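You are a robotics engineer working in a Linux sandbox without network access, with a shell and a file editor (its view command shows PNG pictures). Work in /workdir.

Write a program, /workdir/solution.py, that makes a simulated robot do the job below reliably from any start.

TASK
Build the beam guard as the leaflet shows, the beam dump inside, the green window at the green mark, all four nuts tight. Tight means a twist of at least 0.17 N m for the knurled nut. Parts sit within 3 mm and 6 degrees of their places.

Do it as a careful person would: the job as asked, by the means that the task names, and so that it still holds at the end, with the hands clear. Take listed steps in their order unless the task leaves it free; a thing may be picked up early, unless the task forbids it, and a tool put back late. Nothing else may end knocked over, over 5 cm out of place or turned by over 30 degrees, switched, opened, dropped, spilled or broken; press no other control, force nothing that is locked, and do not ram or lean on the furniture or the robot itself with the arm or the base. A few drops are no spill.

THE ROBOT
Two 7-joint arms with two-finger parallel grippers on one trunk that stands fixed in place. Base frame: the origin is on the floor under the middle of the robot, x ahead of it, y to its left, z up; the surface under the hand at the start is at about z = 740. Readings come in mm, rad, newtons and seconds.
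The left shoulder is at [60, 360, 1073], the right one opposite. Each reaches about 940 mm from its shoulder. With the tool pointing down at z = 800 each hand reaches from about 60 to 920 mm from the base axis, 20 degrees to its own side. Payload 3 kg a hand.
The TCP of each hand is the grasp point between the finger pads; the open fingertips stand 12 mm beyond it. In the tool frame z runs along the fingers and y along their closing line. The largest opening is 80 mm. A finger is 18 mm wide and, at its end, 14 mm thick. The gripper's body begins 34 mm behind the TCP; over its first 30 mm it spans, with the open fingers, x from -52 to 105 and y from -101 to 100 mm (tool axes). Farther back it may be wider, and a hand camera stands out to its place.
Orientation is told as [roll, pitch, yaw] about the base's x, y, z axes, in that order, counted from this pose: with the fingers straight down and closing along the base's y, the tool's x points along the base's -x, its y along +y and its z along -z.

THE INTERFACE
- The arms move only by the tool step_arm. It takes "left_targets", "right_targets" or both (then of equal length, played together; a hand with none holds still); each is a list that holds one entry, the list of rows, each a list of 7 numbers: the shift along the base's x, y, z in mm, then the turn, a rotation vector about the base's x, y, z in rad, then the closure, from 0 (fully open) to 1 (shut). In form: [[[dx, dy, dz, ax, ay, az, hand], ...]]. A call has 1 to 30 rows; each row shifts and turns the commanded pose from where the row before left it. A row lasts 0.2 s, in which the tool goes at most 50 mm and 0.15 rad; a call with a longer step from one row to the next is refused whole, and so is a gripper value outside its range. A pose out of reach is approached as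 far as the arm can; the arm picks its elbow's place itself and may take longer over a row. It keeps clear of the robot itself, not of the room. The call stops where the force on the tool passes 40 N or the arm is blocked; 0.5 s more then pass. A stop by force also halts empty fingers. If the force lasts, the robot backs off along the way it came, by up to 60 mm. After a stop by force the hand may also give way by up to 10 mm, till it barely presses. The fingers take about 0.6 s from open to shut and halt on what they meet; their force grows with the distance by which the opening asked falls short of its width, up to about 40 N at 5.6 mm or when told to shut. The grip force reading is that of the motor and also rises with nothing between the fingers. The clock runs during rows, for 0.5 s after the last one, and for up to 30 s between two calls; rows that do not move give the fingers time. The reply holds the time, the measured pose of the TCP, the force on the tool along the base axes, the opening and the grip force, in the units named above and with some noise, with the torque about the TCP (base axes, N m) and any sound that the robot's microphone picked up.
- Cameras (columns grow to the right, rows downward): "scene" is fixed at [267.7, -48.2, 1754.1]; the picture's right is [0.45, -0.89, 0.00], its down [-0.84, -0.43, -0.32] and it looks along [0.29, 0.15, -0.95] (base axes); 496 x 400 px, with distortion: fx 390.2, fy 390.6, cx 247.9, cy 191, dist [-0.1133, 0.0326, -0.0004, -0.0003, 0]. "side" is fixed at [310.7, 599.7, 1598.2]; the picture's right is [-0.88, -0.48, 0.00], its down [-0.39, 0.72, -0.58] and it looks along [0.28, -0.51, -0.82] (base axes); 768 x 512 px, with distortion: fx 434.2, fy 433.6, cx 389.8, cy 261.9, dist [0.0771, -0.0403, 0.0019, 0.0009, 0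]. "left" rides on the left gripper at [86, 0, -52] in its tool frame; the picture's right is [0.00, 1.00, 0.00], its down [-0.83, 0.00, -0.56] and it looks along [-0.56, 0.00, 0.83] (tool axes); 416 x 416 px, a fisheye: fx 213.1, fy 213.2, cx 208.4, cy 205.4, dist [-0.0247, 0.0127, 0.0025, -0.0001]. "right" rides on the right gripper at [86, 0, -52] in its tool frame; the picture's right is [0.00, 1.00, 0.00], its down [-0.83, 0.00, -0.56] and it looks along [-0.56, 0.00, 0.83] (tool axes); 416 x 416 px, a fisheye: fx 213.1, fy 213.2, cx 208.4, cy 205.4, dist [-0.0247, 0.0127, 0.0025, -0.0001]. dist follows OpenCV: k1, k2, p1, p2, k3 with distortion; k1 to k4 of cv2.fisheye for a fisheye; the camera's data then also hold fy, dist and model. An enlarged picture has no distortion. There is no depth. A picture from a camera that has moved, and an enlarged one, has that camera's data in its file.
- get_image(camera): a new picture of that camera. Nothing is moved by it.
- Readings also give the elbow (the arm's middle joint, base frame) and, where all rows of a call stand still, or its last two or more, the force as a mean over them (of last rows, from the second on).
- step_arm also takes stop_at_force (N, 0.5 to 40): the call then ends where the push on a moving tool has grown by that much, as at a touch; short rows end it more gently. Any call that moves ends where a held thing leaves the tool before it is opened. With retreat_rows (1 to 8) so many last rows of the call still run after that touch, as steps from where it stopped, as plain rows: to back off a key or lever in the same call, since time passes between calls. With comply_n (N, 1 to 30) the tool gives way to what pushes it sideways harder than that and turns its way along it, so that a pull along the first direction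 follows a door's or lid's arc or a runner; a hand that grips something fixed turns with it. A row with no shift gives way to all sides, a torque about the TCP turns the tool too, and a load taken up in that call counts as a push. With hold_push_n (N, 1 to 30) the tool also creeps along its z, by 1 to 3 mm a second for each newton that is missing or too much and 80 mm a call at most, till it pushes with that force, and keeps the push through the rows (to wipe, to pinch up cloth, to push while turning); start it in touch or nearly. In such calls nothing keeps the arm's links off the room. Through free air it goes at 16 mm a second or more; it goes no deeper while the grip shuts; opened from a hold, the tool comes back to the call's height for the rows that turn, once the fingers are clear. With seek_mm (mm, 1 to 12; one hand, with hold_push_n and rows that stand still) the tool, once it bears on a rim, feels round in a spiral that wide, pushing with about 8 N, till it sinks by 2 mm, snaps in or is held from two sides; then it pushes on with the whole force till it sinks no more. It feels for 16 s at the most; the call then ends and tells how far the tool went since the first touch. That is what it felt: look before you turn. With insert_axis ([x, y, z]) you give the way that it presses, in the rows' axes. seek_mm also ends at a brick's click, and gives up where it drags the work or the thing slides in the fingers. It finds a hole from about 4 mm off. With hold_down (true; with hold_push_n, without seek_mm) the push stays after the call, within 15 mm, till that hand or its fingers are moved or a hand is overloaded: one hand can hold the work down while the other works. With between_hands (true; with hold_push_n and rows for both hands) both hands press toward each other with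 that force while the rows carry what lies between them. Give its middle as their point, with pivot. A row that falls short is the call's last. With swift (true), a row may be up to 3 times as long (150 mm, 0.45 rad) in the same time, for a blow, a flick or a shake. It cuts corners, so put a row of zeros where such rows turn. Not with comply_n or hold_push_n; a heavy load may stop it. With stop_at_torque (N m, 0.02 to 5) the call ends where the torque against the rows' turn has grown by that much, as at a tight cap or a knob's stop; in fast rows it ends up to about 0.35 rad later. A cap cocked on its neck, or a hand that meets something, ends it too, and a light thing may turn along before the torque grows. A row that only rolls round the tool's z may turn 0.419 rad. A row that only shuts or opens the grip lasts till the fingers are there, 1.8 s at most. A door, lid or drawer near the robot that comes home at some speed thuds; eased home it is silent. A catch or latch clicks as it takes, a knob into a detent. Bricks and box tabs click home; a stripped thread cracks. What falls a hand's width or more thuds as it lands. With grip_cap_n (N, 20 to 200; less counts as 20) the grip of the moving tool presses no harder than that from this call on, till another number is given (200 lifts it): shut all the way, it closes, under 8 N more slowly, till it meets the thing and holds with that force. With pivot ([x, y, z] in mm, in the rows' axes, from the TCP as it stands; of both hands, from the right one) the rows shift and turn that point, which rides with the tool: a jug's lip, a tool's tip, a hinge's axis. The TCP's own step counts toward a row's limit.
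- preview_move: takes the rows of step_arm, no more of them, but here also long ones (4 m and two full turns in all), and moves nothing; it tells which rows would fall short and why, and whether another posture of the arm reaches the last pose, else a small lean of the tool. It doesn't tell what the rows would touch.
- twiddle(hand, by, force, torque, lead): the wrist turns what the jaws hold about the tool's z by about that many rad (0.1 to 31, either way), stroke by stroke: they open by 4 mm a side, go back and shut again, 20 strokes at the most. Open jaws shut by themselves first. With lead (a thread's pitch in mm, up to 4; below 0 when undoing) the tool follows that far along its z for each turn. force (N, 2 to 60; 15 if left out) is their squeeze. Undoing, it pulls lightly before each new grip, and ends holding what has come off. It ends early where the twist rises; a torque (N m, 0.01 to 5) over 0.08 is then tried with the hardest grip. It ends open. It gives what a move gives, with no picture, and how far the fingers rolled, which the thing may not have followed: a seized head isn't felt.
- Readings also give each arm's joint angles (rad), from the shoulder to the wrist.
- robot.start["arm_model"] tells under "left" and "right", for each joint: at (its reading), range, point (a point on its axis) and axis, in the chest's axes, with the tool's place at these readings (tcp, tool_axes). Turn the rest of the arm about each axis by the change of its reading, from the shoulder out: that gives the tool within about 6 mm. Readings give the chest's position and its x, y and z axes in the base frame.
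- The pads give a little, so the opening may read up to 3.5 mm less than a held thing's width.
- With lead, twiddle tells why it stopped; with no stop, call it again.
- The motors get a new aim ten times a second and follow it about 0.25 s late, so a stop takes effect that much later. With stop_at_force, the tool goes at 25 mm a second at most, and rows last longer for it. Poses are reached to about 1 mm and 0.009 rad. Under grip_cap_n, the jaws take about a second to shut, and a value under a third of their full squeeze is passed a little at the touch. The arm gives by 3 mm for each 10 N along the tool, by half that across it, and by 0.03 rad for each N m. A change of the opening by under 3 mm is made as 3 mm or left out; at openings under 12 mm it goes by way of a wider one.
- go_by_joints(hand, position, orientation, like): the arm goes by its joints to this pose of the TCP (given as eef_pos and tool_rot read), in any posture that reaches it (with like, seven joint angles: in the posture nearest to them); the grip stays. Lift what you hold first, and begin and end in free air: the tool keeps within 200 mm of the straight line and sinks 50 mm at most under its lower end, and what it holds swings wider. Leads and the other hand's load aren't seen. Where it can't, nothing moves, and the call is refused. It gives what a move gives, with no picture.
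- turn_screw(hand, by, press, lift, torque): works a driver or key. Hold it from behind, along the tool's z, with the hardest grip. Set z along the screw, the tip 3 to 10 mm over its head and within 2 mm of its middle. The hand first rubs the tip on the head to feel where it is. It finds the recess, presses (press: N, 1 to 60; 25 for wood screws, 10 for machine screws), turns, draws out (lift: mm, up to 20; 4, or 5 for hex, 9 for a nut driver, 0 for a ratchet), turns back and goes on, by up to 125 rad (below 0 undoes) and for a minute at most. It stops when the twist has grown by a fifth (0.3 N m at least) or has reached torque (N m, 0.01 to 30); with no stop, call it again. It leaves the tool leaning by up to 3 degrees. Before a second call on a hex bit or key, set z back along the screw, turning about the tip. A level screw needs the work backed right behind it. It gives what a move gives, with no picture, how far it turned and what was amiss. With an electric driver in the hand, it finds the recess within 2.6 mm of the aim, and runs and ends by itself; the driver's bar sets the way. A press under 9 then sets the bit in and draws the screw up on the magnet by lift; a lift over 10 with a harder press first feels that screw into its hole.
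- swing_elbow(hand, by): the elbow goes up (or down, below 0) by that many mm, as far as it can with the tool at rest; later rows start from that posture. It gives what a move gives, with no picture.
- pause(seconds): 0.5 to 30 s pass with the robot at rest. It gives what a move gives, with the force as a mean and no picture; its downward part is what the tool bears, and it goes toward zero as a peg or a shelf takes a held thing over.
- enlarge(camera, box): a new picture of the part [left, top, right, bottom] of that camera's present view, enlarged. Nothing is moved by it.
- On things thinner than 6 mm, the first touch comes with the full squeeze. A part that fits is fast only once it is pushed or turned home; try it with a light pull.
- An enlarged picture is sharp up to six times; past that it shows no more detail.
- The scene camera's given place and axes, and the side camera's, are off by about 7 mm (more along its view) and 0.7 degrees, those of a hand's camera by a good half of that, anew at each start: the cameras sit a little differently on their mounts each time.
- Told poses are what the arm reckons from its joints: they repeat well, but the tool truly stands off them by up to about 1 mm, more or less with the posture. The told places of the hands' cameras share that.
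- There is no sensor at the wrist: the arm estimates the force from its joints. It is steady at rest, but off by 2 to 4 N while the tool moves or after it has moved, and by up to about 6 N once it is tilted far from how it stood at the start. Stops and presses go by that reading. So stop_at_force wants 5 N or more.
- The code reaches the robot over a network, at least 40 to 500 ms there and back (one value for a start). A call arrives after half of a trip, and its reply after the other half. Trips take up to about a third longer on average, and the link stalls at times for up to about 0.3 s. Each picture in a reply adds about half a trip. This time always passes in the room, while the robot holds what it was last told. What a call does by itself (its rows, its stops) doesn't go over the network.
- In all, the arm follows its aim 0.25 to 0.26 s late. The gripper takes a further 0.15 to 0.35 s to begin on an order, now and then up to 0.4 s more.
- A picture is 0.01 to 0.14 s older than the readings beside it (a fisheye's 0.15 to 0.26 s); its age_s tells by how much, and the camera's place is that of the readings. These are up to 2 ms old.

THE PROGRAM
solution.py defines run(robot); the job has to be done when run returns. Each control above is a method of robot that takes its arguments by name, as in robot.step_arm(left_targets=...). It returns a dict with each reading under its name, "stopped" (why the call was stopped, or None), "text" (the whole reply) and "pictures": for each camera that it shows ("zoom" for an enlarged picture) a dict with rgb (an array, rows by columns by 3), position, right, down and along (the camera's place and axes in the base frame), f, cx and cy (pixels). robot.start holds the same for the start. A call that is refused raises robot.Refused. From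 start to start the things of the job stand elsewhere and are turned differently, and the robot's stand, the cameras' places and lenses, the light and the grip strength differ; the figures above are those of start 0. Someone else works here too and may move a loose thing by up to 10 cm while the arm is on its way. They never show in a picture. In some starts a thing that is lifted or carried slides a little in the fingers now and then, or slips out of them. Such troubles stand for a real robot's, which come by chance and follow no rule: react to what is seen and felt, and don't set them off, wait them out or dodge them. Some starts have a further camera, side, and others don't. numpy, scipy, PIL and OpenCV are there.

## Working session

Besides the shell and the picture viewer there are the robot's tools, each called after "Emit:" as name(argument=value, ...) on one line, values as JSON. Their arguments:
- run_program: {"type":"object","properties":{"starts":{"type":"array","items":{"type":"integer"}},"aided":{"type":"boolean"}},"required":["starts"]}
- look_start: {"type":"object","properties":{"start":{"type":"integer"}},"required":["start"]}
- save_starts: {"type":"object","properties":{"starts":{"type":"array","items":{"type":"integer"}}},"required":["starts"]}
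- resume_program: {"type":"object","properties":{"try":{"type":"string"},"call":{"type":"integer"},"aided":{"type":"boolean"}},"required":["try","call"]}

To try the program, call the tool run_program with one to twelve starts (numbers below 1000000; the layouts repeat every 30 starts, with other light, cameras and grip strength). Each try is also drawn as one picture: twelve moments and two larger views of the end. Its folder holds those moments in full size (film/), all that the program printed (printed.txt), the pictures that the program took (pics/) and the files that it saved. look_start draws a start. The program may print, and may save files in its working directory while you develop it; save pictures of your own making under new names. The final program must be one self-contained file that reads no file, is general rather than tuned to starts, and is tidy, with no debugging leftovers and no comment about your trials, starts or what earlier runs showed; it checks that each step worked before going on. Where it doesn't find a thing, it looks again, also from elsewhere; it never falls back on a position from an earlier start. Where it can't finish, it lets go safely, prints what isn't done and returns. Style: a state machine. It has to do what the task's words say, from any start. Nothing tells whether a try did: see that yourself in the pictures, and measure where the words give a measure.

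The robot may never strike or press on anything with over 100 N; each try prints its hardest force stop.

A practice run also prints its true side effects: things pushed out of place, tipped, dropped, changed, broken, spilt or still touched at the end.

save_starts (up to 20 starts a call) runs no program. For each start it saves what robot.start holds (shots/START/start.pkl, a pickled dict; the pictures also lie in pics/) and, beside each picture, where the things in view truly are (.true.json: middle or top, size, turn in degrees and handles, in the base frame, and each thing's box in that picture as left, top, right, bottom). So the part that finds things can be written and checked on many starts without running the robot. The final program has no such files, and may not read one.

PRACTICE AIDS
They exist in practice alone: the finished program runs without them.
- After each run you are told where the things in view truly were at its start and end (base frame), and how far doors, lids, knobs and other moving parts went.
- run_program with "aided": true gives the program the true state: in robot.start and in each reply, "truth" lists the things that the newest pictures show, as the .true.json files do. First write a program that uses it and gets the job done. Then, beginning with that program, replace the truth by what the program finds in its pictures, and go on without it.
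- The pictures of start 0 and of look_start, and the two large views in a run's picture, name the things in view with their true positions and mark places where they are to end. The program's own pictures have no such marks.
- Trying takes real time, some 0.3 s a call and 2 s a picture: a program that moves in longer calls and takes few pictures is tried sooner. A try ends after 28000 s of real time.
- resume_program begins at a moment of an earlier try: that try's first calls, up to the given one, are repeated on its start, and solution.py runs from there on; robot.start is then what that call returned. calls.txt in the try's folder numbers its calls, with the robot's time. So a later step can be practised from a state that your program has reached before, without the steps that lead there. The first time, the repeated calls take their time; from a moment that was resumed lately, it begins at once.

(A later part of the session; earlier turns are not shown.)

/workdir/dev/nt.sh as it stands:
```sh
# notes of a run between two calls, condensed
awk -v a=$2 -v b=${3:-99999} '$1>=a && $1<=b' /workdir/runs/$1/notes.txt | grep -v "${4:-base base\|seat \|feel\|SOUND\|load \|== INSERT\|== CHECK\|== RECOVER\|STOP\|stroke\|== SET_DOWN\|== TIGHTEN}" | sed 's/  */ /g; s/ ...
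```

Emit:
run_program(starts=[345,346,347,348,349,350,351,352,353,354,355,356])

```text
start 345: the program ran to its end; ended at 1903 s after 1148 calls; force stops 0; side effects: none; picture: runs/044_start345/film.png
truly, at the start (base frame, mm): guard base middle [600.0, -58.0, 809.0], turned -90.0 degrees; beam dump middle [714.0, 128.0, 758.0], turned -81.0 degrees; guard panel middle [707.0, -245.0, 798.0], turned -92.0 degrees; guard panel middle [581.0, -240.0, 798.0], turned -92.0 degrees; guard panel middle [665.0, -243.0, 798.0], turned -92.0 degrees; laser window middle [623.0, -241.0, 798.0], turned -92.0 degrees; slotted post middle [651.0, 107.0, 795.0], turned 106.0 degrees; slotted post middle [617.0, -356.0, 795.0], turned 58.0 degrees; slotted post middle [889.0, -201.0, 795.0], turned 123.0 degrees; slotted post middle [654.0, 230.0, 795.0], turned 29.0 degrees; guard roof middle [491.0, 211.0, 755.0], turned -42.0 degrees; knurled nut middle [434.0, 39.0, 755.0], turned -167.0 degrees; knurled nut middle [381.0, 3.0, 747.0], turned 59.0 degrees; knurled nut middle [396.0, -61.0, 747.0], turned 180.0 degrees; knurled nut middle [490.0, -175.0, 747.0], turned 175.0 degrees; panel rack middle [644.0, -242.0, 753.0], turned -92.0 degrees
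truly, at the end (base frame, mm): guard base middle [601.0, -58.0, 809.0], turned -89.0 degrees; beam dump middle [601.0, -58.0, 766.0], turned -51.0 degrees; guard panel middle [601.0, 4.0, 806.0], turned -179.0 degrees; guard panel middle [602.0, -120.0, 806.0], turned -180.0 degrees; guard panel middle [663.0, -59.0, 806.0], turned -89.0 degrees; laser window middle [538.0, -61.0, 806.0], turned -90.0 degrees; slotted post middle [662.0, 4.0, 804.0], turned 91.0 degrees; slotted post middle [539.0, -120.0, 804.0], turned 0.0 degrees; slotted post middle [664.0, -119.0, 804.0], turned 90.0 degrees; slotted post middle [538.0, 4.0, 804.0], turned 90.0 degrees; guard roof middle [601.0, -58.0, 874.0], turned 0.0 degrees; knurled nut middle [662.0, 5.0, 871.0], turned 27.0 degrees; knurled nut middle [663.0, -119.0, 871.0], turned -56.0 degrees; knurled nut middle [538.0, 3.0, 871.0], turned 78.0 degrees; knurled nut middle [539.0, -121.0, 871.0], turned -172.0 degrees; spacer sleeve middle [440.0, -580.0, 761.0], turned -90.0 degrees
SET_DOWN: the beam dump has slipped out
INSERT: the post has slipped out
INSERT: the green window has slipped out
The beam guard is built and its nuts are tight.

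start 346: the program ran to its end; ended at 1692 s after 958 calls; force stops 0; side effects: none; picture: runs/044_start346/film.png
truly, at the start (base frame, mm): guard base middle [550.0, -156.0, 809.0], turned 86.0 degrees; beam dump middle [638.0, -6.0, 758.0], turned -134.0 degrees; guard panel middle [704.0, -345.0, 798.0], turned -92.0 degrees; guard panel middle [578.0, -340.0, 798.0], turned -92.0 degrees; guard panel middle [662.0, -343.0, 798.0], turned -92.0 degrees; laser window middle [620.0, -341.0, 798.0], turned -92.0 degrees; slotted post middle [441.0, -321.0, 795.0], turned -22.0 degrees; slotted post middle [372.0, -375.0, 795.0], turned -150.0 degrees; slotted post middle [498.0, -309.0, 795.0], turned -85.0 degrees; slotted post middle [538.0, -18.0, 795.0], turned -59.0 degrees; guard roof middle [433.0, 139.0, 755.0], turned -46.0 degrees; knurled nut middle [409.0, -33.0, 755.0], turned -91.0 degrees; knurled nut middle [356.0, -177.0, 747.0], turned 105.0 degrees; knurled nut middle [418.0, -239.0, 747.0], turned -71.0 degrees; knurled nut middle [361.0, -325.0, 747.0], turned 99.0 degrees; end stop middle [567.0, -530.0, 767.0], turned 0.0 degrees
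truly, at the end (base frame, mm): guard base middle [549.0, -157.0, 809.0], turned 86.0 degrees; beam dump middle [550.0, -157.0, 766.0], turned 177.0 degrees; guard panel middle [487.0, -154.0, 806.0], turned 87.0 degrees; guard panel middle [553.0, -95.0, 806.0], turned 176.0 degrees; guard panel middle [546.0, -219.0, 806.0], turned 176.0 degrees; laser window middle [611.0, -160.0, 806.0], turned -94.0 degrees; slotted post middle [491.0, -91.0, 804.0], turned -4.0 degrees; slotted post middle [484.0, -215.0, 804.0], turned -93.0 degrees; slotted post middle [607.0, -223.0, 804.0], turned 177.0 degrees; slotted post middle [615.0, -99.0, 804.0], turned -93.0 degrees; guard roof middle [549.0, -157.0, 874.0], turned 176.0 degrees; knurled nut middle [607.0, -223.0, 871.0], turned 126.0 degrees; knurled nut middle [484.0, -215.0, 871.0], turned 28.0 degrees; knurled nut middle [491.0, -91.0, 871.0], turned -69.0 degrees; knurled nut middle [615.0, -99.0, 871.0], turned -84.0 degrees; spacer sleeve middle [390.0, -680.0, 761.0], turned -90.0 degrees
The nut stops 10 mm over its place.
The beam guard is built and its nuts are tight.

start 347: the program ran to its end; ended at 1854 s after 991 calls; force stops 0; side effects: none; picture: runs/044_start347/film.png
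truly, at the start (base frame, mm): guard base middle [546.0, -116.0, 809.0], turned -89.0 degrees; beam dump middle [594.0, 18.0, 758.0], turned -109.0 degrees; guard panel middle [534.0, -301.0, 798.0], turned -79.0 degrees; guard panel middle [410.0, -324.0, 798.0], turned -79.0 degrees; guard panel middle [493.0, -309.0, 798.0], turned -79.0 degrees; laser window middle [452.0, -317.0, 798.0], turned -79.0 degrees; slotted post middle [300.0, -194.0, 795.0], turned -40.0 degrees; slotted post middle [588.0, -428.0, 795.0], turned 22.0 degrees; slotted post middle [661.0, -442.0, 795.0], turned -98.0 degrees; slotted post middle [587.0, 181.0, 795.0], turned 118.0 degrees; guard roof middle [462.0, 80.0, 755.0], turned -90.0 degrees; knurled nut middle [309.0, -54.0, 747.0], turned 163.0 degrees; knurled nut middle [313.0, -126.0, 747.0], turned 77.0 degrees; knurled nut middle [410.0, -158.0, 750.0], turned 55.0 degrees; knurled nut middle [347.0, -284.0, 747.0], turned 24.0 degrees; panel rack middle [472.0, -313.0, 753.0], turned -79.0 degrees
truly, at the end (base frame, mm): guard base middle [546.0, -117.0, 809.0], turned -89.0 degrees; beam dump middle [547.0, -116.0, 766.0], turned -63.0 degrees; guard panel middle [548.0, -179.0, 806.0], turned -179.0 degrees; guard panel middle [609.0, -116.0, 806.0], turned -89.0 degrees; guard panel middle [545.0, -54.0, 806.0], turned -179.0 degrees; laser window middle [485.0, -118.0, 806.0], turned -89.0 degrees; slotted post middle [485.0, -179.0, 804.0], turned 2.0 degrees; slotted post middle [610.0, -177.0, 804.0], turned 1.0 degrees; slotted post middle [608.0, -54.0, 804.0], turned -178.0 degrees; slotted post middle [483.0, -56.0, 804.0], turned 91.0 degrees; guard roof middle [547.0, -116.0, 874.0], turned 1.0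 degrees; knurled nut middle [485.0, -180.0, 871.0], turned -14.0 degrees; knurled nut middle [609.0, -178.0, 871.0], turned -55.0 degrees; knurled nut middle [607.0, -54.0, 871.0], turned -134.0 degrees; knurled nut middle [483.0, -56.0, 871.0], turned -156.0 degrees; vee block middle [463.0, -577.0, 762.0], turned 0.0 degrees
The nut is not where it was seen.
The beam guard is built and its nuts are tight.

start 348: the program ran to its end; ended at 1471 s after 971 calls; force stops 0; side effects: none; picture: runs/044_start348/film.png
truly, at the start (base frame, mm): guard base middle [512.0, -89.0, 809.0], turned -93.0 degrees; beam dump middle [612.0, 72.0, 758.0], turned -108.0 degrees; guard panel middle [646.0, -287.0, 798.0], turned -91.0 degrees; guard panel middle [520.0, -286.0, 798.0], turned -91.0 degrees; guard panel middle [604.0, -287.0, 798.0], turned -91.0 degrees; laser window middle [562.0, -287.0, 798.0], turned -91.0 degrees; slotted post middle [322.0, -270.0, 795.0], turned 175.0 degrees; slotted post middle [654.0, -157.0, 795.0], turned 171.0 degrees; slotted post middle [439.0, -275.0, 795.0], turned 118.0 degrees; slotted post middle [540.0, 35.0, 795.0], turned 94.0 degrees; guard roof middle [405.0, 171.0, 755.0], turned -22.0 degrees; knurled nut middle [380.0, -15.0, 755.0], turned -88.0 degrees; knurled nut middle [299.0, -20.0, 747.0], turned 45.0 degrees; knurled nut middle [382.0, -99.0, 755.0], turned -88.0 degrees; knurled nut middle [338.0, -196.0, 747.0], turned -69.0 degrees; end stop middle [517.0, -480.0, 767.0], turned 0.0 degrees
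truly, at the end (base frame, mm): guard base middle [512.0, -90.0, 809.0], turned -92.0 degrees; beam dump middle [513.0, -90.0, 766.0], turned -65.0 degrees; guard panel middle [510.0, -152.0, 806.0], turned 178.0 degrees; guard panel middle [515.0, -27.0, 806.0], turned -3.0 degrees; guard panel middle [575.0, -92.0, 806.0], turned -93.0 degrees; laser window middle [450.0, -87.0, 806.0], turned -93.0 degrees; slotted post middle [453.0, -25.0, 804.0], turned 88.0 degrees; slotted post middle [571.0, -154.0, 804.0], turned 88.0 degrees; slotted post middle [577.0, -31.0, 804.0], turned -92.0 degrees; slotted post middle [448.0, -149.0, 804.0], turned 88.0 degrees; guard roof middle [513.0, -90.0, 874.0], turned -2.0 degrees; knurled nut middle [577.0, -30.0, 871.0], turned -169.0 degrees; knurled nut middle [448.0, -149.0, 871.0], turned -17.0 degrees; knurled nut middle [453.0, -25.0, 871.0], turned -95.0 degrees; knurled nut middle [571.0, -154.0, 871.0], turned 54.0 degrees; vee block middle [463.0, -569.0, 762.0], turned 0.0 degrees
The beam guard is built and its nuts are tight.

start 349: the program ran to its end; ended at 1709 s after 992 calls; force stops 0; side effects: none; picture: runs/044_start349/film.png
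truly, at the start (base frame, mm): guard base middle [565.0, -47.0, 809.0], turned -92.0 degrees; beam dump middle [723.0, 75.0, 758.0], turned -125.0 degrees; guard panel middle [688.0, -235.0, 798.0], turned -90.0 degrees; guard panel middle [562.0, -235.0, 798.0], turned -90.0 degrees; guard panel middle [646.0, -235.0, 798.0], turned -90.0 degrees; laser window middle [604.0, -235.0, 798.0], turned -90.0 degrees; slotted post middle [363.0, -383.0, 795.0], turned 115.0 degrees; slotted post middle [531.0, -338.0, 795.0], turned -106.0 degrees; slotted post middle [501.0, -421.0, 795.0], turned -85.0 degrees; slotted post middle [711.0, 244.0, 795.0], turned -89.0 degrees; guard roof middle [485.0, 179.0, 755.0], turned 94.0 degrees; knurled nut middle [334.0, 22.0, 747.0], turned -179.0 degrees; knurled nut middle [416.0, 54.0, 747.0], turned 21.0 degrees; knurled nut middle [346.0, -175.0, 747.0], turned 16.0 degrees; knurled nut middle [502.0, -201.0, 747.0], turned -3.0 degrees; panel rack middle [625.0, -235.0, 753.0], turned -90.0 degrees
truly, at the end (base frame, mm): guard base middle [564.0, -47.0, 809.0], turned -92.0 degrees; beam dump middle [565.0, -47.0, 766.0], turned 144.0 degrees; guard panel middle [567.0, 15.0, 806.0], turned 178.0 degrees; guard panel middle [563.0, -109.0, 806.0], turned 178.0 degrees; guard panel middle [627.0, -49.0, 806.0], turned -92.0 degrees; laser window middle [502.0, -44.0, 806.0], turned -92.0 degrees; slotted post middle [629.0, 13.0, 804.0], turned 178.0 degrees; slotted post middle [625.0, -110.0, 804.0], turned 179.0 degrees; slotted post middle [501.0, -106.0, 804.0], turned 178.0 degrees; slotted post middle [505.0, 17.0, 804.0], turned -91.0 degrees; guard roof middle [564.0, -46.0, 874.0], turned 88.0 degrees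; knurled nut middle [504.0, 17.0, 871.0], turned 41.0 degrees; knurled nut middle [628.0, 13.0, 871.0], turned -157.0 degrees; knurled nut middle [501.0, -107.0, 871.0], turned -7.0 degrees; knurled nut middle [624.0, -110.0, 871.0], turned -27.0 degrees; spacer sleeve middle [390.0, -630.0, 761.0], turned -90.0 degrees
The nut stops 7 mm over its place.
The nut stops 8 mm over its place.
The nut stops 8 mm over its place.
The beam guard is built and its nuts are tight.

start 350: the program ran to its end; ended at 1595 s after 804 calls; force stops 0; side effects: none; picture: runs/044_start350/film.png
truly, at the start (base frame, mm): guard base middle [607.0, 23.0, 809.0], turned -88.0 degrees; beam dump middle [739.0, 210.0, 758.0], turned -81.0 degrees; guard panel middle [676.0, -174.0, 798.0], turned -97.0 degrees; guard panel middle [551.0, -159.0, 798.0], turned -97.0 degrees; guard panel middle [635.0, -169.0, 798.0], turned -97.0 degrees; laser window middle [593.0, -164.0, 798.0], turned -97.0 degrees; slotted post middle [703.0, -297.0, 795.0], turned 36.0 degrees; slotted post middle [405.0, -226.0, 795.0], turned 96.0 degrees; slotted post middle [488.0, -188.0, 795.0], turned 107.0 degrees; slotted post middle [514.0, 149.0, 795.0], turned -79.0 degrees; guard roof middle [488.0, 286.0, 755.0], turned 70.0 degrees; knurled nut middle [388.0, 75.0, 747.0], turned 163.0 degrees; knurled nut middle [444.0, 72.0, 755.0], turned -90.0 degrees; knurled nut middle [359.0, 22.0, 747.0], turned -179.0 degrees; knurled nut middle [402.0, -60.0, 747.0], turned 93.0 degrees; end stop middle [617.0, -380.0, 767.0], turned 0.0 degrees
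truly, at the end (base frame, mm): guard base middle [607.0, 23.0, 809.0], turned -88.0 degrees; beam dump middle [607.0, 23.0, 766.0], turned -18.0 degrees; guard panel middle [731.0, -180.0, 757.0], turned -97.0 degrees; guard panel middle [610.0, -39.0, 806.0], turned -178.0 degrees; guard panel middle [604.0, 86.0, 806.0], turned -178.0 degrees; laser window middle [593.0, -164.0, 798.0], turned -97.0 degrees; slotted post middle [548.0, -41.0, 804.0], turned -87.0 degrees; slotted post middle [543.0, 82.0, 804.0], turned 93.0 degrees; slotted post middle [672.0, -36.0, 804.0], turned 91.0 degrees; slotted post middle [666.0, 88.0, 804.0], turned 2.0 degrees; guard roof middle [488.0, 286.0, 755.0], turned 70.0 degrees; knurled nut middle [388.0, 75.0, 747.0], turned 163.0 degrees; knurled nut middle [444.0, 72.0, 755.0], turned -90.0 degrees; knurled nut middle [359.0, 22.0, 747.0], turned -179.0 degrees; knurled nut middle [402.0, -60.0, 747.0], turned 93.0 degrees; spacer sleeve middle [440.0, -570.0, 761.0], turned -90.0 degrees
PICK: the beam dump has slipped out
INSERT: the post has slipped out
INSERT: the post has slipped out
INSERT: the blue panel has slipped out
PLAN: no blue panel is to be had
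The blue panel is not where it was seen.
PLAN: no blue panel is to be had
The blue panel is not where it was seen.
PLAN: no blue panel is to be had
The blue panel is not where it was seen.
PLAN: no blue panel is to be had
The blue panel is not where it was seen.
PLAN: no blue panel is to be had
PLAN: no blue panel is to be had
PLAN: no blue panel is to be had
The blue panel is not where it was seen.
Not done: blue panel not fitted, green window not fitted, roof not fitted, nut not fitted, nut not fitted, nut not fitted, nut not fitted

start 351: the program ran to its end; ended at 1586 s after 1039 calls; force stops 0; side effects: none; picture: runs/044_start351/film.png
truly, at the start (base frame, mm): guard base middle [522.0, -42.0, 809.0], turned -86.0 degrees; beam dump middle [605.0, 123.0, 758.0], turned 95.0 degrees; guard panel middle [621.0, -243.0, 798.0], turned -89.0 degrees; guard panel middle [495.0, -245.0, 798.0], turned -89.0 degrees; guard panel middle [579.0, -244.0, 798.0], turned -89.0 degrees; laser window middle [537.0, -244.0, 798.0], turned -89.0 degrees; slotted post middle [420.0, -232.0, 795.0], turned 60.0 degrees; slotted post middle [724.0, -267.0, 795.0], turned 117.0 degrees; slotted post middle [334.0, -303.0, 795.0], turned 102.0 degrees; slotted post middle [623.0, 238.0, 795.0], turned -117.0 degrees; guard roof middle [466.0, 170.0, 755.0], turned -84.0 degrees; knurled nut middle [305.0, 127.0, 747.0], turned 20.0 degrees; knurled nut middle [293.0, -47.0, 747.0], turned -38.0 degrees; knurled nut middle [374.0, -58.0, 755.0], turned -92.0 degrees; knurled nut middle [389.0, -165.0, 747.0], turned 118.0 degrees; end stop middle [517.0, -430.0, 767.0], turned 0.0 degrees
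truly, at the end (base frame, mm): guard base middle [522.0, -42.0, 809.0], turned -87.0 degrees; beam dump middle [522.0, -41.0, 766.0], turned -22.0 degrees; guard panel middle [519.0, 21.0, 806.0], turned -177.0 degrees; guard panel middle [525.0, -103.0, 806.0], turned -177.0 degrees; guard panel middle [584.0, -38.0, 806.0], turned -87.0 degrees; laser window middle [461.0, -45.0, 806.0], turned -87.0 degrees; slotted post middle [458.0, 17.0, 804.0], turned 4.0 degrees; slotted post middle [588.0, -100.0, 804.0], turned 93.0 degrees; slotted post middle [464.0, -107.0, 804.0], turned -177.0 degrees; slotted post middle [581.0, 24.0, 804.0], turned -177.0 degrees; guard roof middle [522.0, -42.0, 874.0], turned -87.0 degrees; knurled nut middle [457.0, 17.0, 871.0], turned -86.0 degrees; knurled nut middle [581.0, 23.0, 871.0], turned 105.0 degrees; knurled nut middle [588.0, -101.0, 871.0], turned -24.0 degrees; knurled nut middle [464.0, -107.0, 871.0], turned 139.0 degrees; spacer sleeve middle [340.0, -580.0, 761.0], turned -90.0 degrees
PICK: the blue panel has slipped out
PICK: the nut has slipped out
The nut stops 9 mm over its place.
The beam guard is built and its nuts are tight.

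start 352: the program ran to its end; ended at 1585 s after 1033 calls; force stops 0; side effects: none; picture: runs/044_start352/film.png
truly, at the start (base frame, mm): guard base middle [516.0, 0.0, 809.0], turned -83.0 degrees; beam dump middle [516.0, 235.0, 758.0], turned 151.0 degrees; guard panel middle [592.0, -225.0, 798.0], turned -81.0 degrees; guard panel middle [468.0, -244.0, 798.0], turned -81.0 degrees; guard panel middle [551.0, -231.0, 798.0], turned -81.0 degrees; laser window middle [509.0, -238.0, 798.0], turned -81.0 degrees; slotted post middle [311.0, -109.0, 795.0], turned -36.0 degrees; slotted post middle [331.0, -303.0, 795.0], turned 31.0 degrees; slotted post middle [653.0, -71.0, 795.0], turned 138.0 degrees; slotted post middle [616.0, 338.0, 795.0], turned 139.0 degrees; guard roof middle [339.0, 223.0, 755.0], turned -11.0 degrees; knurled nut middle [301.0, 34.0, 747.0], turned 13.0 degrees; knurled nut middle [372.0, 45.0, 755.0], turned -85.0 degrees; knurled nut middle [376.0, 4.0, 755.0], turned -85.0 degrees; knurled nut middle [386.0, -128.0, 747.0], turned -107.0 degrees; panel rack middle [530.0, -234.0, 753.0], turned -81.0 degrees
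truly, at the end (base frame, mm): guard base middle [516.0, 1.0, 809.0], turned -84.0 degrees; beam dump middle [516.0, 2.0, 766.0], turned 158.0 degrees; guard panel middle [523.0, -60.0, 806.0], turned -174.0 degrees; guard panel middle [578.0, 8.0, 806.0], turned -84.0 degrees; guard panel middle [510.0, 63.0, 806.0], turned -173.0 degrees; laser window middle [454.0, -6.0, 806.0], turned -84.0 degrees; slotted post middle [447.0, 56.0, 804.0], turned 96.0 degrees; slotted post middle [571.0, 70.0, 804.0], turned -83.0 degrees; slotted post middle [584.0, -53.0, 804.0], turned 5.0 degrees; slotted post middle [461.0, -67.0, 804.0], turned -83.0 degrees; guard roof middle [516.0, 2.0, 874.0], turned -83.0 degrees; knurled nut middle [447.0, 56.0, 871.0], turned 68.0 degrees; knurled nut middle [461.0, -67.0, 871.0], turned -178.0 degrees; knurled nut middle [570.0, 70.0, 871.0], turned -158.0 degrees; knurled nut middle [584.0, -53.0, 871.0], turned -90.0 degrees; clamp bar middle [386.0, -650.0, 761.0], turned -90.0 degrees
INSERT: the beam dump has slipped out
The beam guard is built and its nuts are tight.

start 353: the program ran to its end; ended at 1504 s after 927 calls; force stops 0; side effects: none; picture: runs/044_start353/film.png
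truly, at the start (base frame, mm): guard base middle [550.0, -6.0, 809.0], turned -86.0 degrees; beam dump middle [659.0, 149.0, 758.0], turned 80.0 degrees; guard panel middle [640.0, -242.0, 798.0], turned -83.0 degrees; guard panel middle [515.0, -256.0, 798.0], turned -83.0 degrees; guard panel middle [598.0, -246.0, 798.0], turned -83.0 degrees; laser window middle [556.0, -251.0, 798.0], turned -83.0 degrees; slotted post middle [677.0, 93.0, 795.0], turned 96.0 degrees; slotted post middle [691.0, -57.0, 795.0], turned 139.0 degrees; slotted post middle [456.0, -344.0, 795.0], turned 70.0 degrees; slotted post middle [639.0, 244.0, 795.0], turned -129.0 degrees; guard roof middle [477.0, 227.0, 755.0], turned 20.0 degrees; knurled nut middle [343.0, 17.0, 747.0], turned 86.0 degrees; knurled nut middle [412.0, -9.0, 755.0], turned -90.0 degrees; knurled nut middle [353.0, -138.0, 747.0], turned 72.0 degrees; knurled nut middle [342.0, -84.0, 747.0], turned -31.0 degrees; scrap tray middle [617.0, 400.0, 752.0], turned -90.0 degrees
truly, at the end (base frame, mm): guard base middle [550.0, -6.0, 809.0], turned -86.0 degrees; beam dump middle [550.0, -5.0, 766.0], turned 114.0 degrees; guard panel middle [546.0, 55.0, 806.0], turned -176.0 degrees; guard panel middle [553.0, -68.0, 806.0], turned -176.0 degrees; guard panel middle [612.0, -1.0, 806.0], turned -86.0 degrees; laser window middle [488.0, -10.0, 806.0], turned -86.0 degrees; slotted post middle [492.0, -71.0, 804.0], turned -86.0 degrees; slotted post middle [616.0, -63.0, 804.0], turned 93.0 degrees; slotted post middle [484.0, 52.0, 804.0], turned 4.0 degrees; slotted post middle [607.0, 60.0, 804.0], turned -86.0 degrees; guard roof middle [550.0, -6.0, 874.0], turned -86.0 degrees; knurled nut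 middle [616.0, -63.0, 871.0], turned 163.0 degrees; knurled nut middle [607.0, 61.0, 871.0], turned 58.0 degrees; knurled nut middle [492.0, -72.0, 871.0], turned -53.0 degrees; knurled nut middle [483.0, 52.0, 871.0], turned -64.0 degrees; spacer sleeve middle [390.0, -580.0, 761.0], turned -90.0 degrees
The beam guard is built and its nuts are tight.

start 354: the program ran to its end; ended at 1986 s after 1271 calls; force stops 0; side effects: none; picture: runs/044_start354/film.png
truly, at the start (base frame, mm): guard base middle [492.0, -112.0, 809.0], turned -89.0 degrees; beam dump middle [622.0, 94.0, 758.0], turned -10.0 degrees; guard panel middle [586.0, -299.0, 798.0], turned -94.0 degrees; guard panel middle [460.0, -289.0, 798.0], turned -94.0 degrees; guard panel middle [544.0, -296.0, 798.0], turned -94.0 degrees; laser window middle [502.0, -293.0, 798.0], turned -94.0 degrees; slotted post middle [370.0, -385.0, 795.0], turned 123.0 degrees; slotted post middle [288.0, 0.0, 795.0], turned 108.0 degrees; slotted post middle [314.0, -380.0, 795.0], turned -106.0 degrees; slotted post middle [557.0, 67.0, 795.0], turned -122.0 degrees; guard roof middle [400.0, 153.0, 755.0], turned -129.0 degrees; knurled nut middle [362.0, -17.0, 755.0], turned -90.0 degrees; knurled nut middle [362.0, -59.0, 755.0], turned -90.0 degrees; knurled nut middle [309.0, -119.0, 747.0], turned 157.0 degrees; knurled nut middle [398.0, -283.0, 747.0], turned 110.0 degrees; end stop middle [517.0, -480.0, 767.0], turned 0.0 degrees
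truly, at the end (base frame, mm): guard base middle [490.0, -111.0, 809.0], turned -88.0 degrees; beam dump middle [491.0, -112.0, 766.0], turned -83.0 degrees; guard panel middle [489.0, -50.0, 806.0], turned -178.0 degrees; guard panel middle [493.0, -173.0, 806.0], turned -177.0 degrees; guard panel middle [552.0, -110.0, 806.0], turned -89.0 degrees; laser window middle [428.0, -114.0, 806.0], turned -88.0 degrees; slotted post middle [430.0, -176.0, 804.0], turned 93.0 degrees; slotted post middle [554.0, -171.0, 804.0], turned 2.0 degrees; slotted post middle [426.0, -52.0, 804.0], turned -89.0 degrees; slotted post middle [550.0, -47.0, 804.0], turned -88.0 degrees; guard roof middle [490.0, -111.0, 874.0], turned -87.0 degrees; knurled nut middle [550.0, -47.0, 871.0], turned -31.0 degrees; knurled nut middle [426.0, -52.0, 871.0], turned -86.0 degrees; knurled nut middle [431.0, -176.0, 871.0], turned -41.0 degrees; knurled nut middle [554.0, -171.0, 871.0], turned 131.0 degrees; vee block middle [463.0, -569.0, 762.0], turned 0.0 degrees
INSERT: the post has slipped out
INSERT: the roof has slipped out
PLAN: no roof is to be had
INSERT: the nut has slipped out
The nut is not where it was seen.
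The nut stops 7 mm over its place.
The nut stops 7 mm over its place.
The nut stops 8 mm over its place.
The beam guard is built and its nuts are tight.

start 355: the program ran to its end; ended at 1454 s after 943 calls; force stops 0; side effects: none; picture: runs/044_start355/film.png
truly, at the start (base frame, mm): guard base middle [560.0, -35.0, 809.0], turned -100.0 degrees; beam dump middle [718.0, 54.0, 758.0], turned 33.0 degrees; guard panel middle [691.0, -240.0, 798.0], turned -88.0 degrees; guard panel middle [565.0, -244.0, 798.0], turned -88.0 degrees; guard panel middle [649.0, -241.0, 798.0], turned -88.0 degrees; laser window middle [607.0, -242.0, 798.0], turned -88.0 degrees; slotted post middle [695.0, -57.0, 795.0], turned 169.0 degrees; slotted post middle [498.0, -319.0, 795.0], turned 14.0 degrees; slotted post middle [421.0, -314.0, 795.0], turned -140.0 degrees; slotted post middle [466.0, 181.0, 795.0], turned -151.0 degrees; guard roof middle [604.0, 218.0, 755.0], turned 78.0 degrees; knurled nut middle [391.0, 142.0, 747.0], turned -133.0 degrees; knurled nut middle [365.0, 85.0, 747.0], turned 161.0 degrees; knurled nut middle [333.0, -6.0, 747.0], turned 152.0 degrees; knurled nut middle [444.0, -220.0, 747.0], turned 59.0 degrees; panel rack middle [628.0, -242.0, 753.0], turned -88.0 degrees
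truly, at the end (base frame, mm): guard base middle [558.0, -35.0, 809.0], turned -100.0 degrees; beam dump middle [559.0, -35.0, 766.0], turned -52.0 degrees; guard panel middle [570.0, 26.0, 806.0], turned 170.0 degrees; guard panel middle [547.0, -95.0, 806.0], turned 170.0 degrees; guard panel middle [620.0, -46.0, 806.0], turned -100.0 degrees; laser window middle [497.0, -24.0, 806.0], turned -100.0 degrees; slotted post middle [487.0, -85.0, 804.0], turned 171.0 degrees; slotted post middle [609.0, -106.0, 804.0], turned -10.0 degrees; slotted post middle [630.0, 16.0, 804.0], turned 172.0 degrees; slotted post middle [508.0, 37.0, 804.0], turned 170.0 degrees; guard roof middle [559.0, -35.0, 874.0], turned -10.0 degrees; knurled nut middle [609.0, -107.0, 871.0], turned -178.0 degrees; knurled nut middle [487.0, -85.0, 871.0], turned 0.0 degrees; knurled nut middle [630.0, 16.0, 871.0], turned 106.0 degrees; knurled nut middle [508.0, 37.0, 871.0], turned 65.0 degrees; spacer sleeve middle [390.0, -580.0, 761.0], turned -90.0 degrees
The beam guard is built and its nuts are tight.

start 356: the program ran to its end; ended at 1548 s after 959 calls; force stops 0; side effects: none; picture: runs/044_start356/film.png
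truly, at the start (base frame, mm): guard base middle [570.0, -76.0, 809.0], turned -1.0 degrees; beam dump middle [648.0, 140.0, 758.0], turned -55.0 degrees; guard panel middle [636.0, -284.0, 798.0], turned -103.0 degrees; guard panel middle [514.0, -255.0, 798.0], turned -103.0 degrees; guard panel middle [596.0, -274.0, 798.0], turned -103.0 degrees; laser window middle [555.0, -264.0, 798.0], turned -103.0 degrees; slotted post middle [570.0, -394.0, 795.0], turned -74.0 degrees; slotted post middle [361.0, -288.0, 795.0], turned -170.0 degrees; slotted post middle [443.0, -290.0, 795.0], turned -52.0 degrees; slotted post middle [637.0, 211.0, 795.0], turned 1.0 degrees; guard roof middle [494.0, 162.0, 755.0], turned 138.0 degrees; knurled nut middle [346.0, 120.0, 747.0], turned 164.0 degrees; knurled nut middle [446.0, -69.0, 747.0], turned -22.0 degrees; knurled nut middle [344.0, -119.0, 747.0], turned 128.0 degrees; knurled nut middle [373.0, -200.0, 747.0], turned 109.0 degrees; panel rack middle [575.0, -269.0, 753.0], turned -103.0 degrees
truly, at the end (base frame, mm): guard base middle [570.0, -76.0, 809.0], turned -1.0 degrees; beam dump middle [571.0, -76.0, 766.0], turned -116.0 degrees; guard panel middle [572.0, -14.0, 806.0], turned 179.0 degrees; guard panel middle [508.0, -76.0, 806.0], turned -91.0 degrees; guard panel middle [633.0, -78.0, 806.0], turned -91.0 degrees; laser window middle [571.0, -138.0, 806.0], turned 179.0 degrees; slotted post middle [507.0, -137.0, 804.0], turned -90.0 degrees; slotted post middle [633.0, -15.0, 804.0], turned -180.0 degrees; slotted post middle [632.0, -139.0, 804.0], turned -1.0 degrees; slotted post middle [510.0, -14.0, 804.0], turned 89.0 degrees; guard roof middle [571.0, -77.0, 874.0], turned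 179.0 degrees; knurled nut middle [507.0, -137.0, 871.0], turned 13.0 degrees; knurled nut middle [631.0, -139.0, 871.0], turned -20.0 degrees; knurled nut middle [633.0, -15.0, 871.0], turned 94.0 degrees; knurled nut middle [509.0, -13.0, 871.0], turned -19.0 degrees; spacer sleeve middle [390.0, -630.0, 761.0], turned -90.0 degrees
The beam guard is built and its nuts are tight.
```

View /workdir/runs/044_start350/film.png

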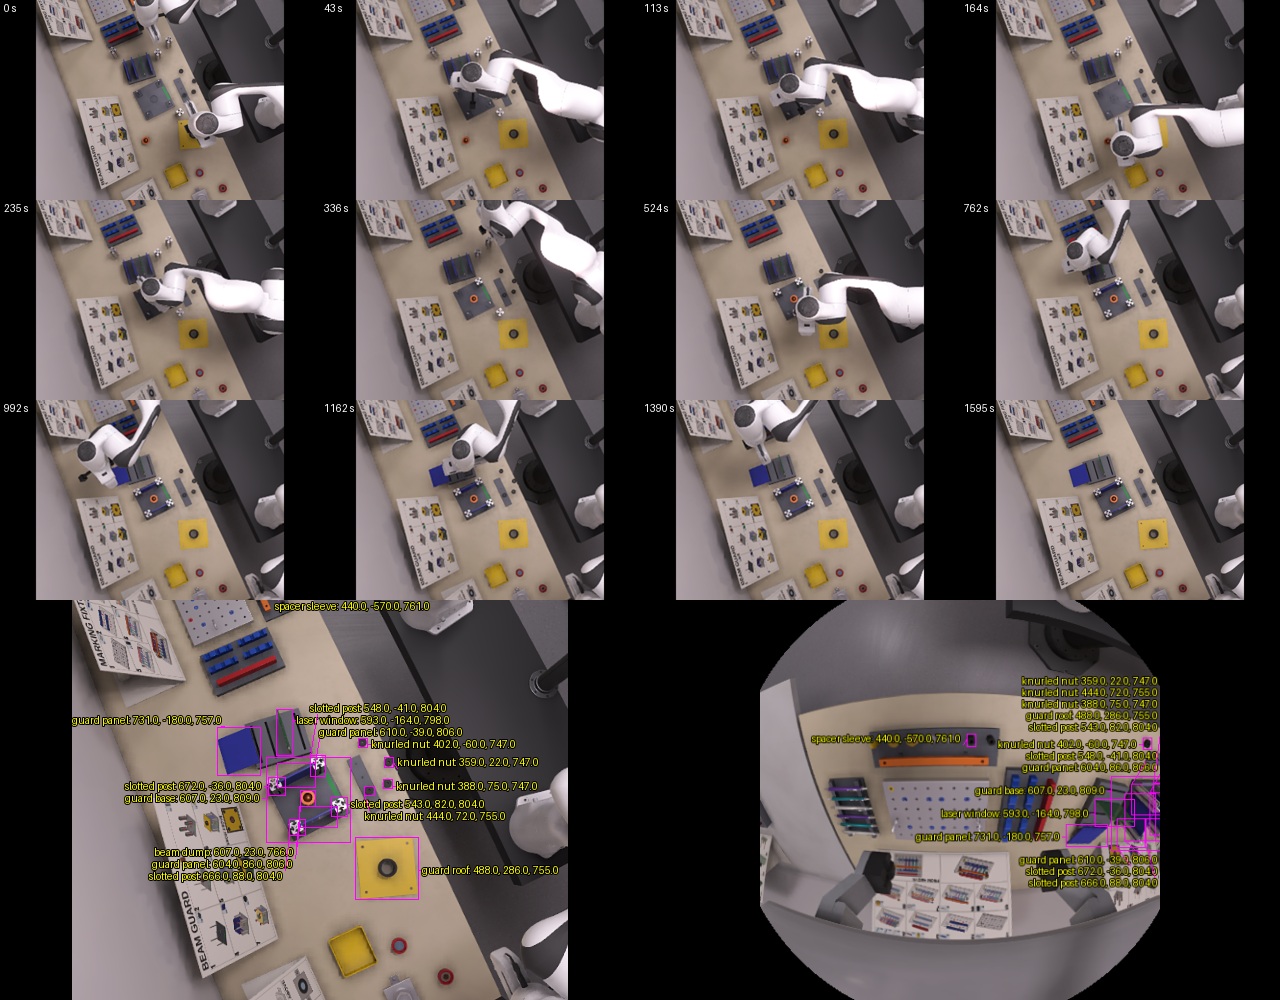

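```bash
cd /workdir; grep -n "slipped" runs/044_start350/notes.txt; W=170 sh dev/nt.sh 044_start350 $(grep "panel has slipped" runs/044_start350/notes.txt | awk '{print $1-25}') $(grep "panel has slipped" runs/044_start350/notes.txt | awk '{print $1+40}') zzzz; cat src/c_kit.py
```

```text
13:62 141 PRINT PICK: the beam dump has slipped out
64:226 434 PRINT INSERT: the post has slipped out
78:257 495 PRINT INSERT: the post has slipped out
121:402 775 PRINT INSERT: the blue panel has slipped out
378 738 == CHECK
381 741 base base 0.82 [608.02 23.15 753 0 -87]
384 744 seat anel 0.74 [61.74 0.17 103 0 0 90]
384 744 == PICK blue panel right [677.55 -172.91 847. 0 -0 82] -> [605 85 857 0 0 2] strain 7.4
389 753 loose anel 0.77 [676.72 -173.91 849 0 82]
391 757 feel 0.0 [-0.7 -0.8 1]
395 762 loose anel 0.81 [676.9 -173.77 849 -0 83]
399 770 feel 0.0 [-0.4 -0.2 0]
401 773 == INSERT
402 775 STOP stopped in row 4 (right hand): the held thing left the tool; the commanded pose is now the measured one
402 775 PRINT INSERT: the blue panel has slipped out
402 775 == RECOVER
407 786 == SEARCH
428 809 hunt 0.79 0.54 0.25 18s
428 809 strays blue panel [732. -180. 756.][-73 -0 83] [586 -161 765][86 0 83]
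428 809 == PICK blue panel right [635.33 -168.31 848.16 0 -0 82 ] -> [605 85 857 0 0 2] strain 7.6
433 840 loose anel 0.78 [635.34 -168.36 849 -0 83]
435 844 feel 0.0 [0.3 0.4 2]
437 846 loose anel 0.75 [635.48 -168.46 849 0 82]
439 851 feel 0.0 [-1.7 -0.6 -0]
441 855 == INSERT
# ---------------------------------------------------------------- the kit

PLATE_TOP = TABLE + 14
RODS = [(62, 62), (-62, 62), (-62, -62), (62, -62)]
ROD_TOP, ROOF_TOP = 125.0, 136.0
SLOT = [(3.1, 15), (3.1, 11.8), (7.05, 11.8), (7.05, 9.95), (3.4, 5.9), (-3.4, 5.9), (-7.05, 9.95), (-7.05, 11.8),
        (-3.1, 11.8), (-3.1, 15), (-12, 15), (-14.1, 14.1), (-15, 12)]
QUARTERS = [frame(yaw=k * QUARTER) for k in range(4)]
PROFILE = np.vstack([polygon([apply(turn, [x, y, 0])[:2] for turn in QUARTERS for x, y in SLOT], 0, ANY, 2),
                     circle(0, 0, 0, 3.4, DARK, 12)])
MARK = polygon(rectangle(0, -76, 40, 6), 0, GREEN)


def rod_shape(eye):
    rim, face = circle(0, 0, ROD_TOP - 0.5, 2.6, ANY, 16), circle(0, 0, ROD_TOP, 2.1, ANY, 12)
    return np.vstack([flanks(0, 0, 30, ROD_TOP - 18, 3, eye, ANY, 8),
                      flanks(0, 0, ROD_TOP - 14, ROD_TOP - 1.5, 3, eye, ANY, 1.5),
                      rim[rim[:, :2] @ eye[:2] < 0], face[face[:, :2] @ eye[:2] > 0]])


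def base_shape(eye):
    return np.vstack([block((88, 88, 7), 0, eye, DARK, 6), MARK,
                      *(moved(frame(x, y), rod_shape(eye - (x, y, 0))) for x, y in RODS)])


def dump_shape(eye):
    edges = [drum(20, -36, 0, eye, RED)]
    if eye[2] > 0:
        edges.append(circle(0, 0, 0, 13, DARK, 24))
    return np.vstack(edges)


def post_shape(eye):
    end_shows = abs(eye[2] + 55) > 55 + 0.2 * norm(eye[:2])
    edges = [moved(frame(z=0 if eye[2] > 0 else -110), PROFILE) if end_shows else np.empty((0, 9))]
    for turn in QUARTERS:
        ahead, aside, _ = eye @ turn[:3, :3]
        if ahead > 15 + 0.2 * abs(eye[2]):
            face = [line([15, y, -108], [15, y, -2], ANY, 8) for y in (-3.1, 3.1)]
            face += [line([15, 4 * s, z], [15, 12 * s, z], ANY, 1.5) for s in (-1, 1) for z in (0, -110)
                     if (eye[2] - z) * (z + 55) < 11 * norm(eye[:2])]
            edges.append(moved(turn, np.vstack(face)))
        if (ahead > 15) != (aside > 15):
            rounding = flanks(12, 12, -108, -2, 3, np.array([ahead, aside]), ANY, 6)
            edges.append(moved(turn, rounding[rounding[:, :2].sum(1) > 24]))
    return np.vstack(edges)


def roof_shape(eye):
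    return np.vstack([block((79, 79, 2.5), -26, eye, YELLOW, 6), drum(25, -26, 0, eye, BLUE),
                      *(circle(x, y, -26, 4, ANY, 8) for x, y in RODS)])


def roofed_shape(eye):
    return np.vstack([base_shape(eye), moved(frame(z=ROOF_TOP), roof_shape(eye - (0, 0, ROOF_TOP)))])


def nut_shape(eye):
    knurl, collar = drum(12.1, -10, 0, eye, DARK, 60), drum(7, -14, -10, eye, ANY, 30)
    if eye[2] < -14:
        rim = circle(0, 0, -14, 7, ANY, 30)
        collar = np.vstack([collar, rim[rim[:, :2] @ eye[:2] > 49]])
    hidden = upright(0, 0, -10, 0, 12, 12, 12).hides(collar[:, :3], eye)
    edges = [knurl, collar[~hidden & ((collar[:, 2] < -11) | (eye[2] < -14))]]
    if abs(eye[2] + 7) > 7:
        edges.append(circle(0, 0, 0 if eye[2] > 0 else -14, 3.25, ANY, 12))
    return np.vstack(edges)


def leaflet_shape(eye):
    face = [(-96.5, -210, 0), (0, -210, 265), (0, 210, 265), (-96.5, 210, 0)]
    return np.vstack([line(face[i - 1], face[i], ANY, 10) for i in range(4)])


@dataclass(eq=False)
class Kind:
    name: str
    shape: Callable          # its edge model, given the eye's place
    outline: np.ndarray      # a flat edge model to scan for
    cell: float              # the grid of that scan
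    solids: list
    top: float               # the height of its origin while it waits to be used
    period: float            # the turn after which it is the same again; 0 if it is round
    width: float = 0.0       # between the fingers
    play: float = 0.0        # left between it and each open finger
    depth: float = 0.0       # of the TCP under its top
    sure: float = 0.4        # the support from which it counts as seen from afar
    paint: np.ndarray = None  # a tone that it must show
    patch: np.ndarray = None  # points that have its colour
    two_ended: bool = False  # is the same upside down
    corner: float = 0.0      # how far from its middle the fingers may hold it
    rights: float = 0.0      # the tilt from which it falls back on its foot
    rack: tuple = ()         # what hides its foot while it waits

    @property
    def opening(self):
        return self.width + 2 * self.play

    @property
    def middle(self):
        return self.solids[0].pose[:3, 3]

    def overturned(self):
        return frame(*2 * self.middle, pitch=np.pi)

    def turns(self):
        """The ways in which the part is the same again."""
        turns = [frame(yaw=yaw) for yaw in np.arange(0, 6.28, self.period or np.pi / 12)]
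        return np.array(turns + [self.overturned() @ turn for turn in turns if self.two_ended])

    def grips(self, leans, tipped):
        """Poses of the hand on the part. A leaning hand holds it toward its corner, and a lying post anywhere along it."""
        lying = tipped and self is POST
        return [frame(0 if lying else self.corner * np.sin(lean), 0, -self.depth - deeper - 6, pitch=lean) @ frame(z=6)
                for lean in leans for deeper in ((0, 20, 41, 62) if lying and 0.8 < abs(lean) < 2.3 else (0,))]

    def like(self, pose, other):
        """The same part, with its pose told so that it is turned about as the other pose is."""
        poses = pose @ self.turns()
        pose = poses[np.argmin(angle_between(poses, other))]
        return pose if self.period else pose @ frame(yaw=yaw_of(inv(pose) @ other))

    def uprightest(self, pose):
        """The part told as upright as its looks allow. A pane is too nearly square to tell its sides apart."""
        turns = [frame(*self.middle, pitch=pitch) @ frame(*-self.middle) for pitch in ((0, QUARTER) if self.rack else (0,))]
        return min((self.like(pose @ turn, np.eye(4)) for turn in turns), key=tilt_of)


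def pane_kind(name, tone):
    outline = np.vstack([line([-53, y, 0], [53, y, 0], ANY) for y in (-2.5, 2.5)])
    return Kind(name, lambda eye: block((53, 2.3, 52), 0, eye, tone, 4, creases=True), outline, 1.5,
                [upright(0, 0, -104, 0, 53, 2.5)], TABLE + 110, np.pi, width=5, play=6.5, depth=6, sure=0.28, paint=tone,
                patch=line([-50, 0, -1], [50, 0, -1], ANY)[:, :3], two_ended=True, corner=41,
                rack=(upright(0, 0, -110, -84, 70, 30),))


BASE = Kind("base", base_shape, np.vstack([polygon(rectangle(0, 0, 88, 88), 0, DARK, 6), MARK]), 3.5,
            [upright(0, 0, -14, 0, 88, 88), *(upright(x, y, 0, ROD_TOP, 3, 3, 3) for x, y in RODS)], PLATE_TOP, 2 * np.pi)
DUMP = Kind("beam dump", dump_shape, np.vstack([circle(0, 0, 0, 20, RED), circle(0, 0, 0, 13, DARK, 18)]), 2,
            [upright(0, 0, -36, 0, 20, 20, 20)], TABLE + 36, 0,
            width=40, play=9, depth=12, paint=RED, patch=circle(0, 0, 0, 16, ANY)[:, :3], rights=0.5)
POST = Kind("post", post_shape, PROFILE, 1.25, [upright(0, 0, -110, 0, 15, 15, 3)], TABLE + 110, QUARTER,
            width=30, play=10, depth=8, two_ended=True, corner=8)
PANEL, WINDOW = pane_kind("blue panel", BLUE), pane_kind("green window", GREEN)
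ROOF = Kind("roof", roof_shape, polygon(rectangle(0, 0, 79, 79), -26, YELLOW, 6), 3,
            [upright(0, 0, -31, -26, 79, 79), upright(0, 0, -26, 0, 25, 25, 25)], TABLE + 31, QUARTER,
            width=50, play=10, depth=10, sure=0.36, paint=YELLOW)
NUT = Kind("nut", nut_shape, circle(0, 0, -3, 12.5, DARK), 2,
           [upright(0, 0, -10, 0, 12.5, 12.5, 12.5), upright(0, 0, -14, -10, 7, 7, 7)], TABLE + 14, 0,
           width=24, play=7.5, depth=-0.5, sure=0.34, patch=circle(0, 0, -5, 7, ANY)[:, :3], rights=0.8)
LEAFLET = Kind("leaflet", leaflet_shape,
               np.vstack([line([-96.5, 210, 0], [-96.5, -210, 0], BLUE, 8),
                          *(line([-96.5, y - 25, 0], [-96.5, y + 25, 0], BLUE, 4) for y in (-240, 240))]), 5,
               [Solid(frame(-48.2, 0, 132.5, pitch=0.349) @ frame(75), (75, 210, 141))], TABLE, 2 * np.pi)
PARTS = (POST, PANEL, WINDOW, ROOF, DUMP, NUT)


@dataclass(eq=False)
class Seat:
    """A part's place on the base."""
    kind: Kind
    pose: np.ndarray
    entry: float             # how far the part slides down from where it begins to engage
    thread: float = 0.0      # how far it is then screwed on


STEPS = [[Seat(DUMP, frame(z=30), 6)],
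         [Seat(POST, frame(x, y, 105), 130) for x, y in RODS],
         [Seat(PANEL, turn @ frame(0, -62, 104), 105) for turn in QUARTERS[1:]],
         [Seat(WINDOW, frame(0, -62, 104), 105)],
         [Seat(ROOF, frame(z=ROOF_TOP), 20)],
         [Seat(NUT, frame(x, y, 124), 9, 6) for x, y in RODS]]
SEATS = [seat for step in STEPS for seat in step]


@dataclass(eq=False)
class Thing:
    kind: Kind
    pose: np.ndarray
    shifted: bool = False    # has been stood on a free spot
    examined: bool = False   # has been looked at from all sides

    @property
    def middle(self):
        return apply(self.pose, self.kind.middle)

    @property
    def tipped(self):
        return tilt_of(self.pose) > 0.3

    def solids(self):
        return [solid.moved(self.pose) for solid in self.kind.solids]

    def skin(self):
        return np.vstack([solid.skin() for solid in self.solids()])

    def corners(self):
        return np.vstack([apply(solid.pose, corners(solid.half)) for solid in self.solids()])
```

```bash
cd /workdir; n=$(grep "roof has slipped" runs/044_start354/notes.txt | awk '{print $1}'); W=190 sh dev/nt.sh 044_start354 $((n-12)) $((n+150)) | head -40; n=$(grep "panel is not" runs/042_start337/notes.txt | awk '{print $1}'); echo; W=190 sh dev/nt.sh 042_start337 $((n-8)) $((n+40)) | head -20
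```

```text
505 804 loose roof 0.72 [400.24 153.05 770 0 51]
512 819 PRINT INSERT: the roof has slipped out
517 829 == SEARCH
538 847 hunt 0.45 21s
538 847 strays roof [512. -52. 875.][176 9 162]
538 847 PRINT PLAN: no roof is to be had
542 880 == SURVEY
562 894 parts roof[617 -184 771 0] nut[541 221 754 0] nut[481 270 752 0] nut[399 -283 755 0] nut[310 -119 755 0] leaf [798. -143. -1.] [1049 169 0] [789 518 -0] [1048 -541 -2]
562 894 == SEARCH
585 920 hunt 0.58 15s
585 920 strays roof [511. -52. 875.][4 -9 -18]
585 920 == PICK roof right [506.42 -52.76 903.19 -3 8 162] -> [490 -112 890 -0 0 2] strain 3.3
592 951 loose roof 0.71 [506.22 -53.14 902 -9 -17]
596 956 loose roof 0.78 [505.84 -52.87 903 -9 -18 ]
613 982 == PICK nut left [480.71 270.31 752.36 -0 -0 0 ] -> [550 -48 884 0 -0 -162] strain 3.2
622 1005 loose nut 0.91 [479.94 270.09 753 0 -0 ]
626 1013 loose nut 0.81 [479.82 269.94 754 0 -0 ]
632 1026 PRINT INSERT: the nut has slipped out
637 1036 == SEARCH
658 1054 hunt 0.99 0.56 0.49 10s
658 1054 strays nut [536. 11. 749.][0 -0 0] [527 -223 768][-0 74 -94] [744 -137 877][0 35 -32]
658 1054 == PICK nut left [535.83 11.28 754.43 0 0 -90 ] -> [540 90 757 0 0 -150] strain 10.0

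295 465 == PICK blue panel right [561.31 -227.35 848.3 -0 0 -8] -> [643 -112 858 -0 -0 90] strain 5.1
300 470 PRINT The blue panel is not where it was seen.
300 470 loose anel 0.19 [564.02 -227.97 851 5 170]
300 470 == SEARCH
321 487 hunt 0.80 0.27 33s
321 487 strays blue panel [485. -284. 797.][-0 0 90]
321 487 == PICK blue panel right [484.86 -284.43 849.11 -0 0 90] -> [643 -112 858 -0 -0 90] strain 8.4
326 524 loose anel 0.89 [484.58 -284.42 848 -0 89]
332 531 loose anel 0.92 [484.43 -284.17 849 0 89 ]
```

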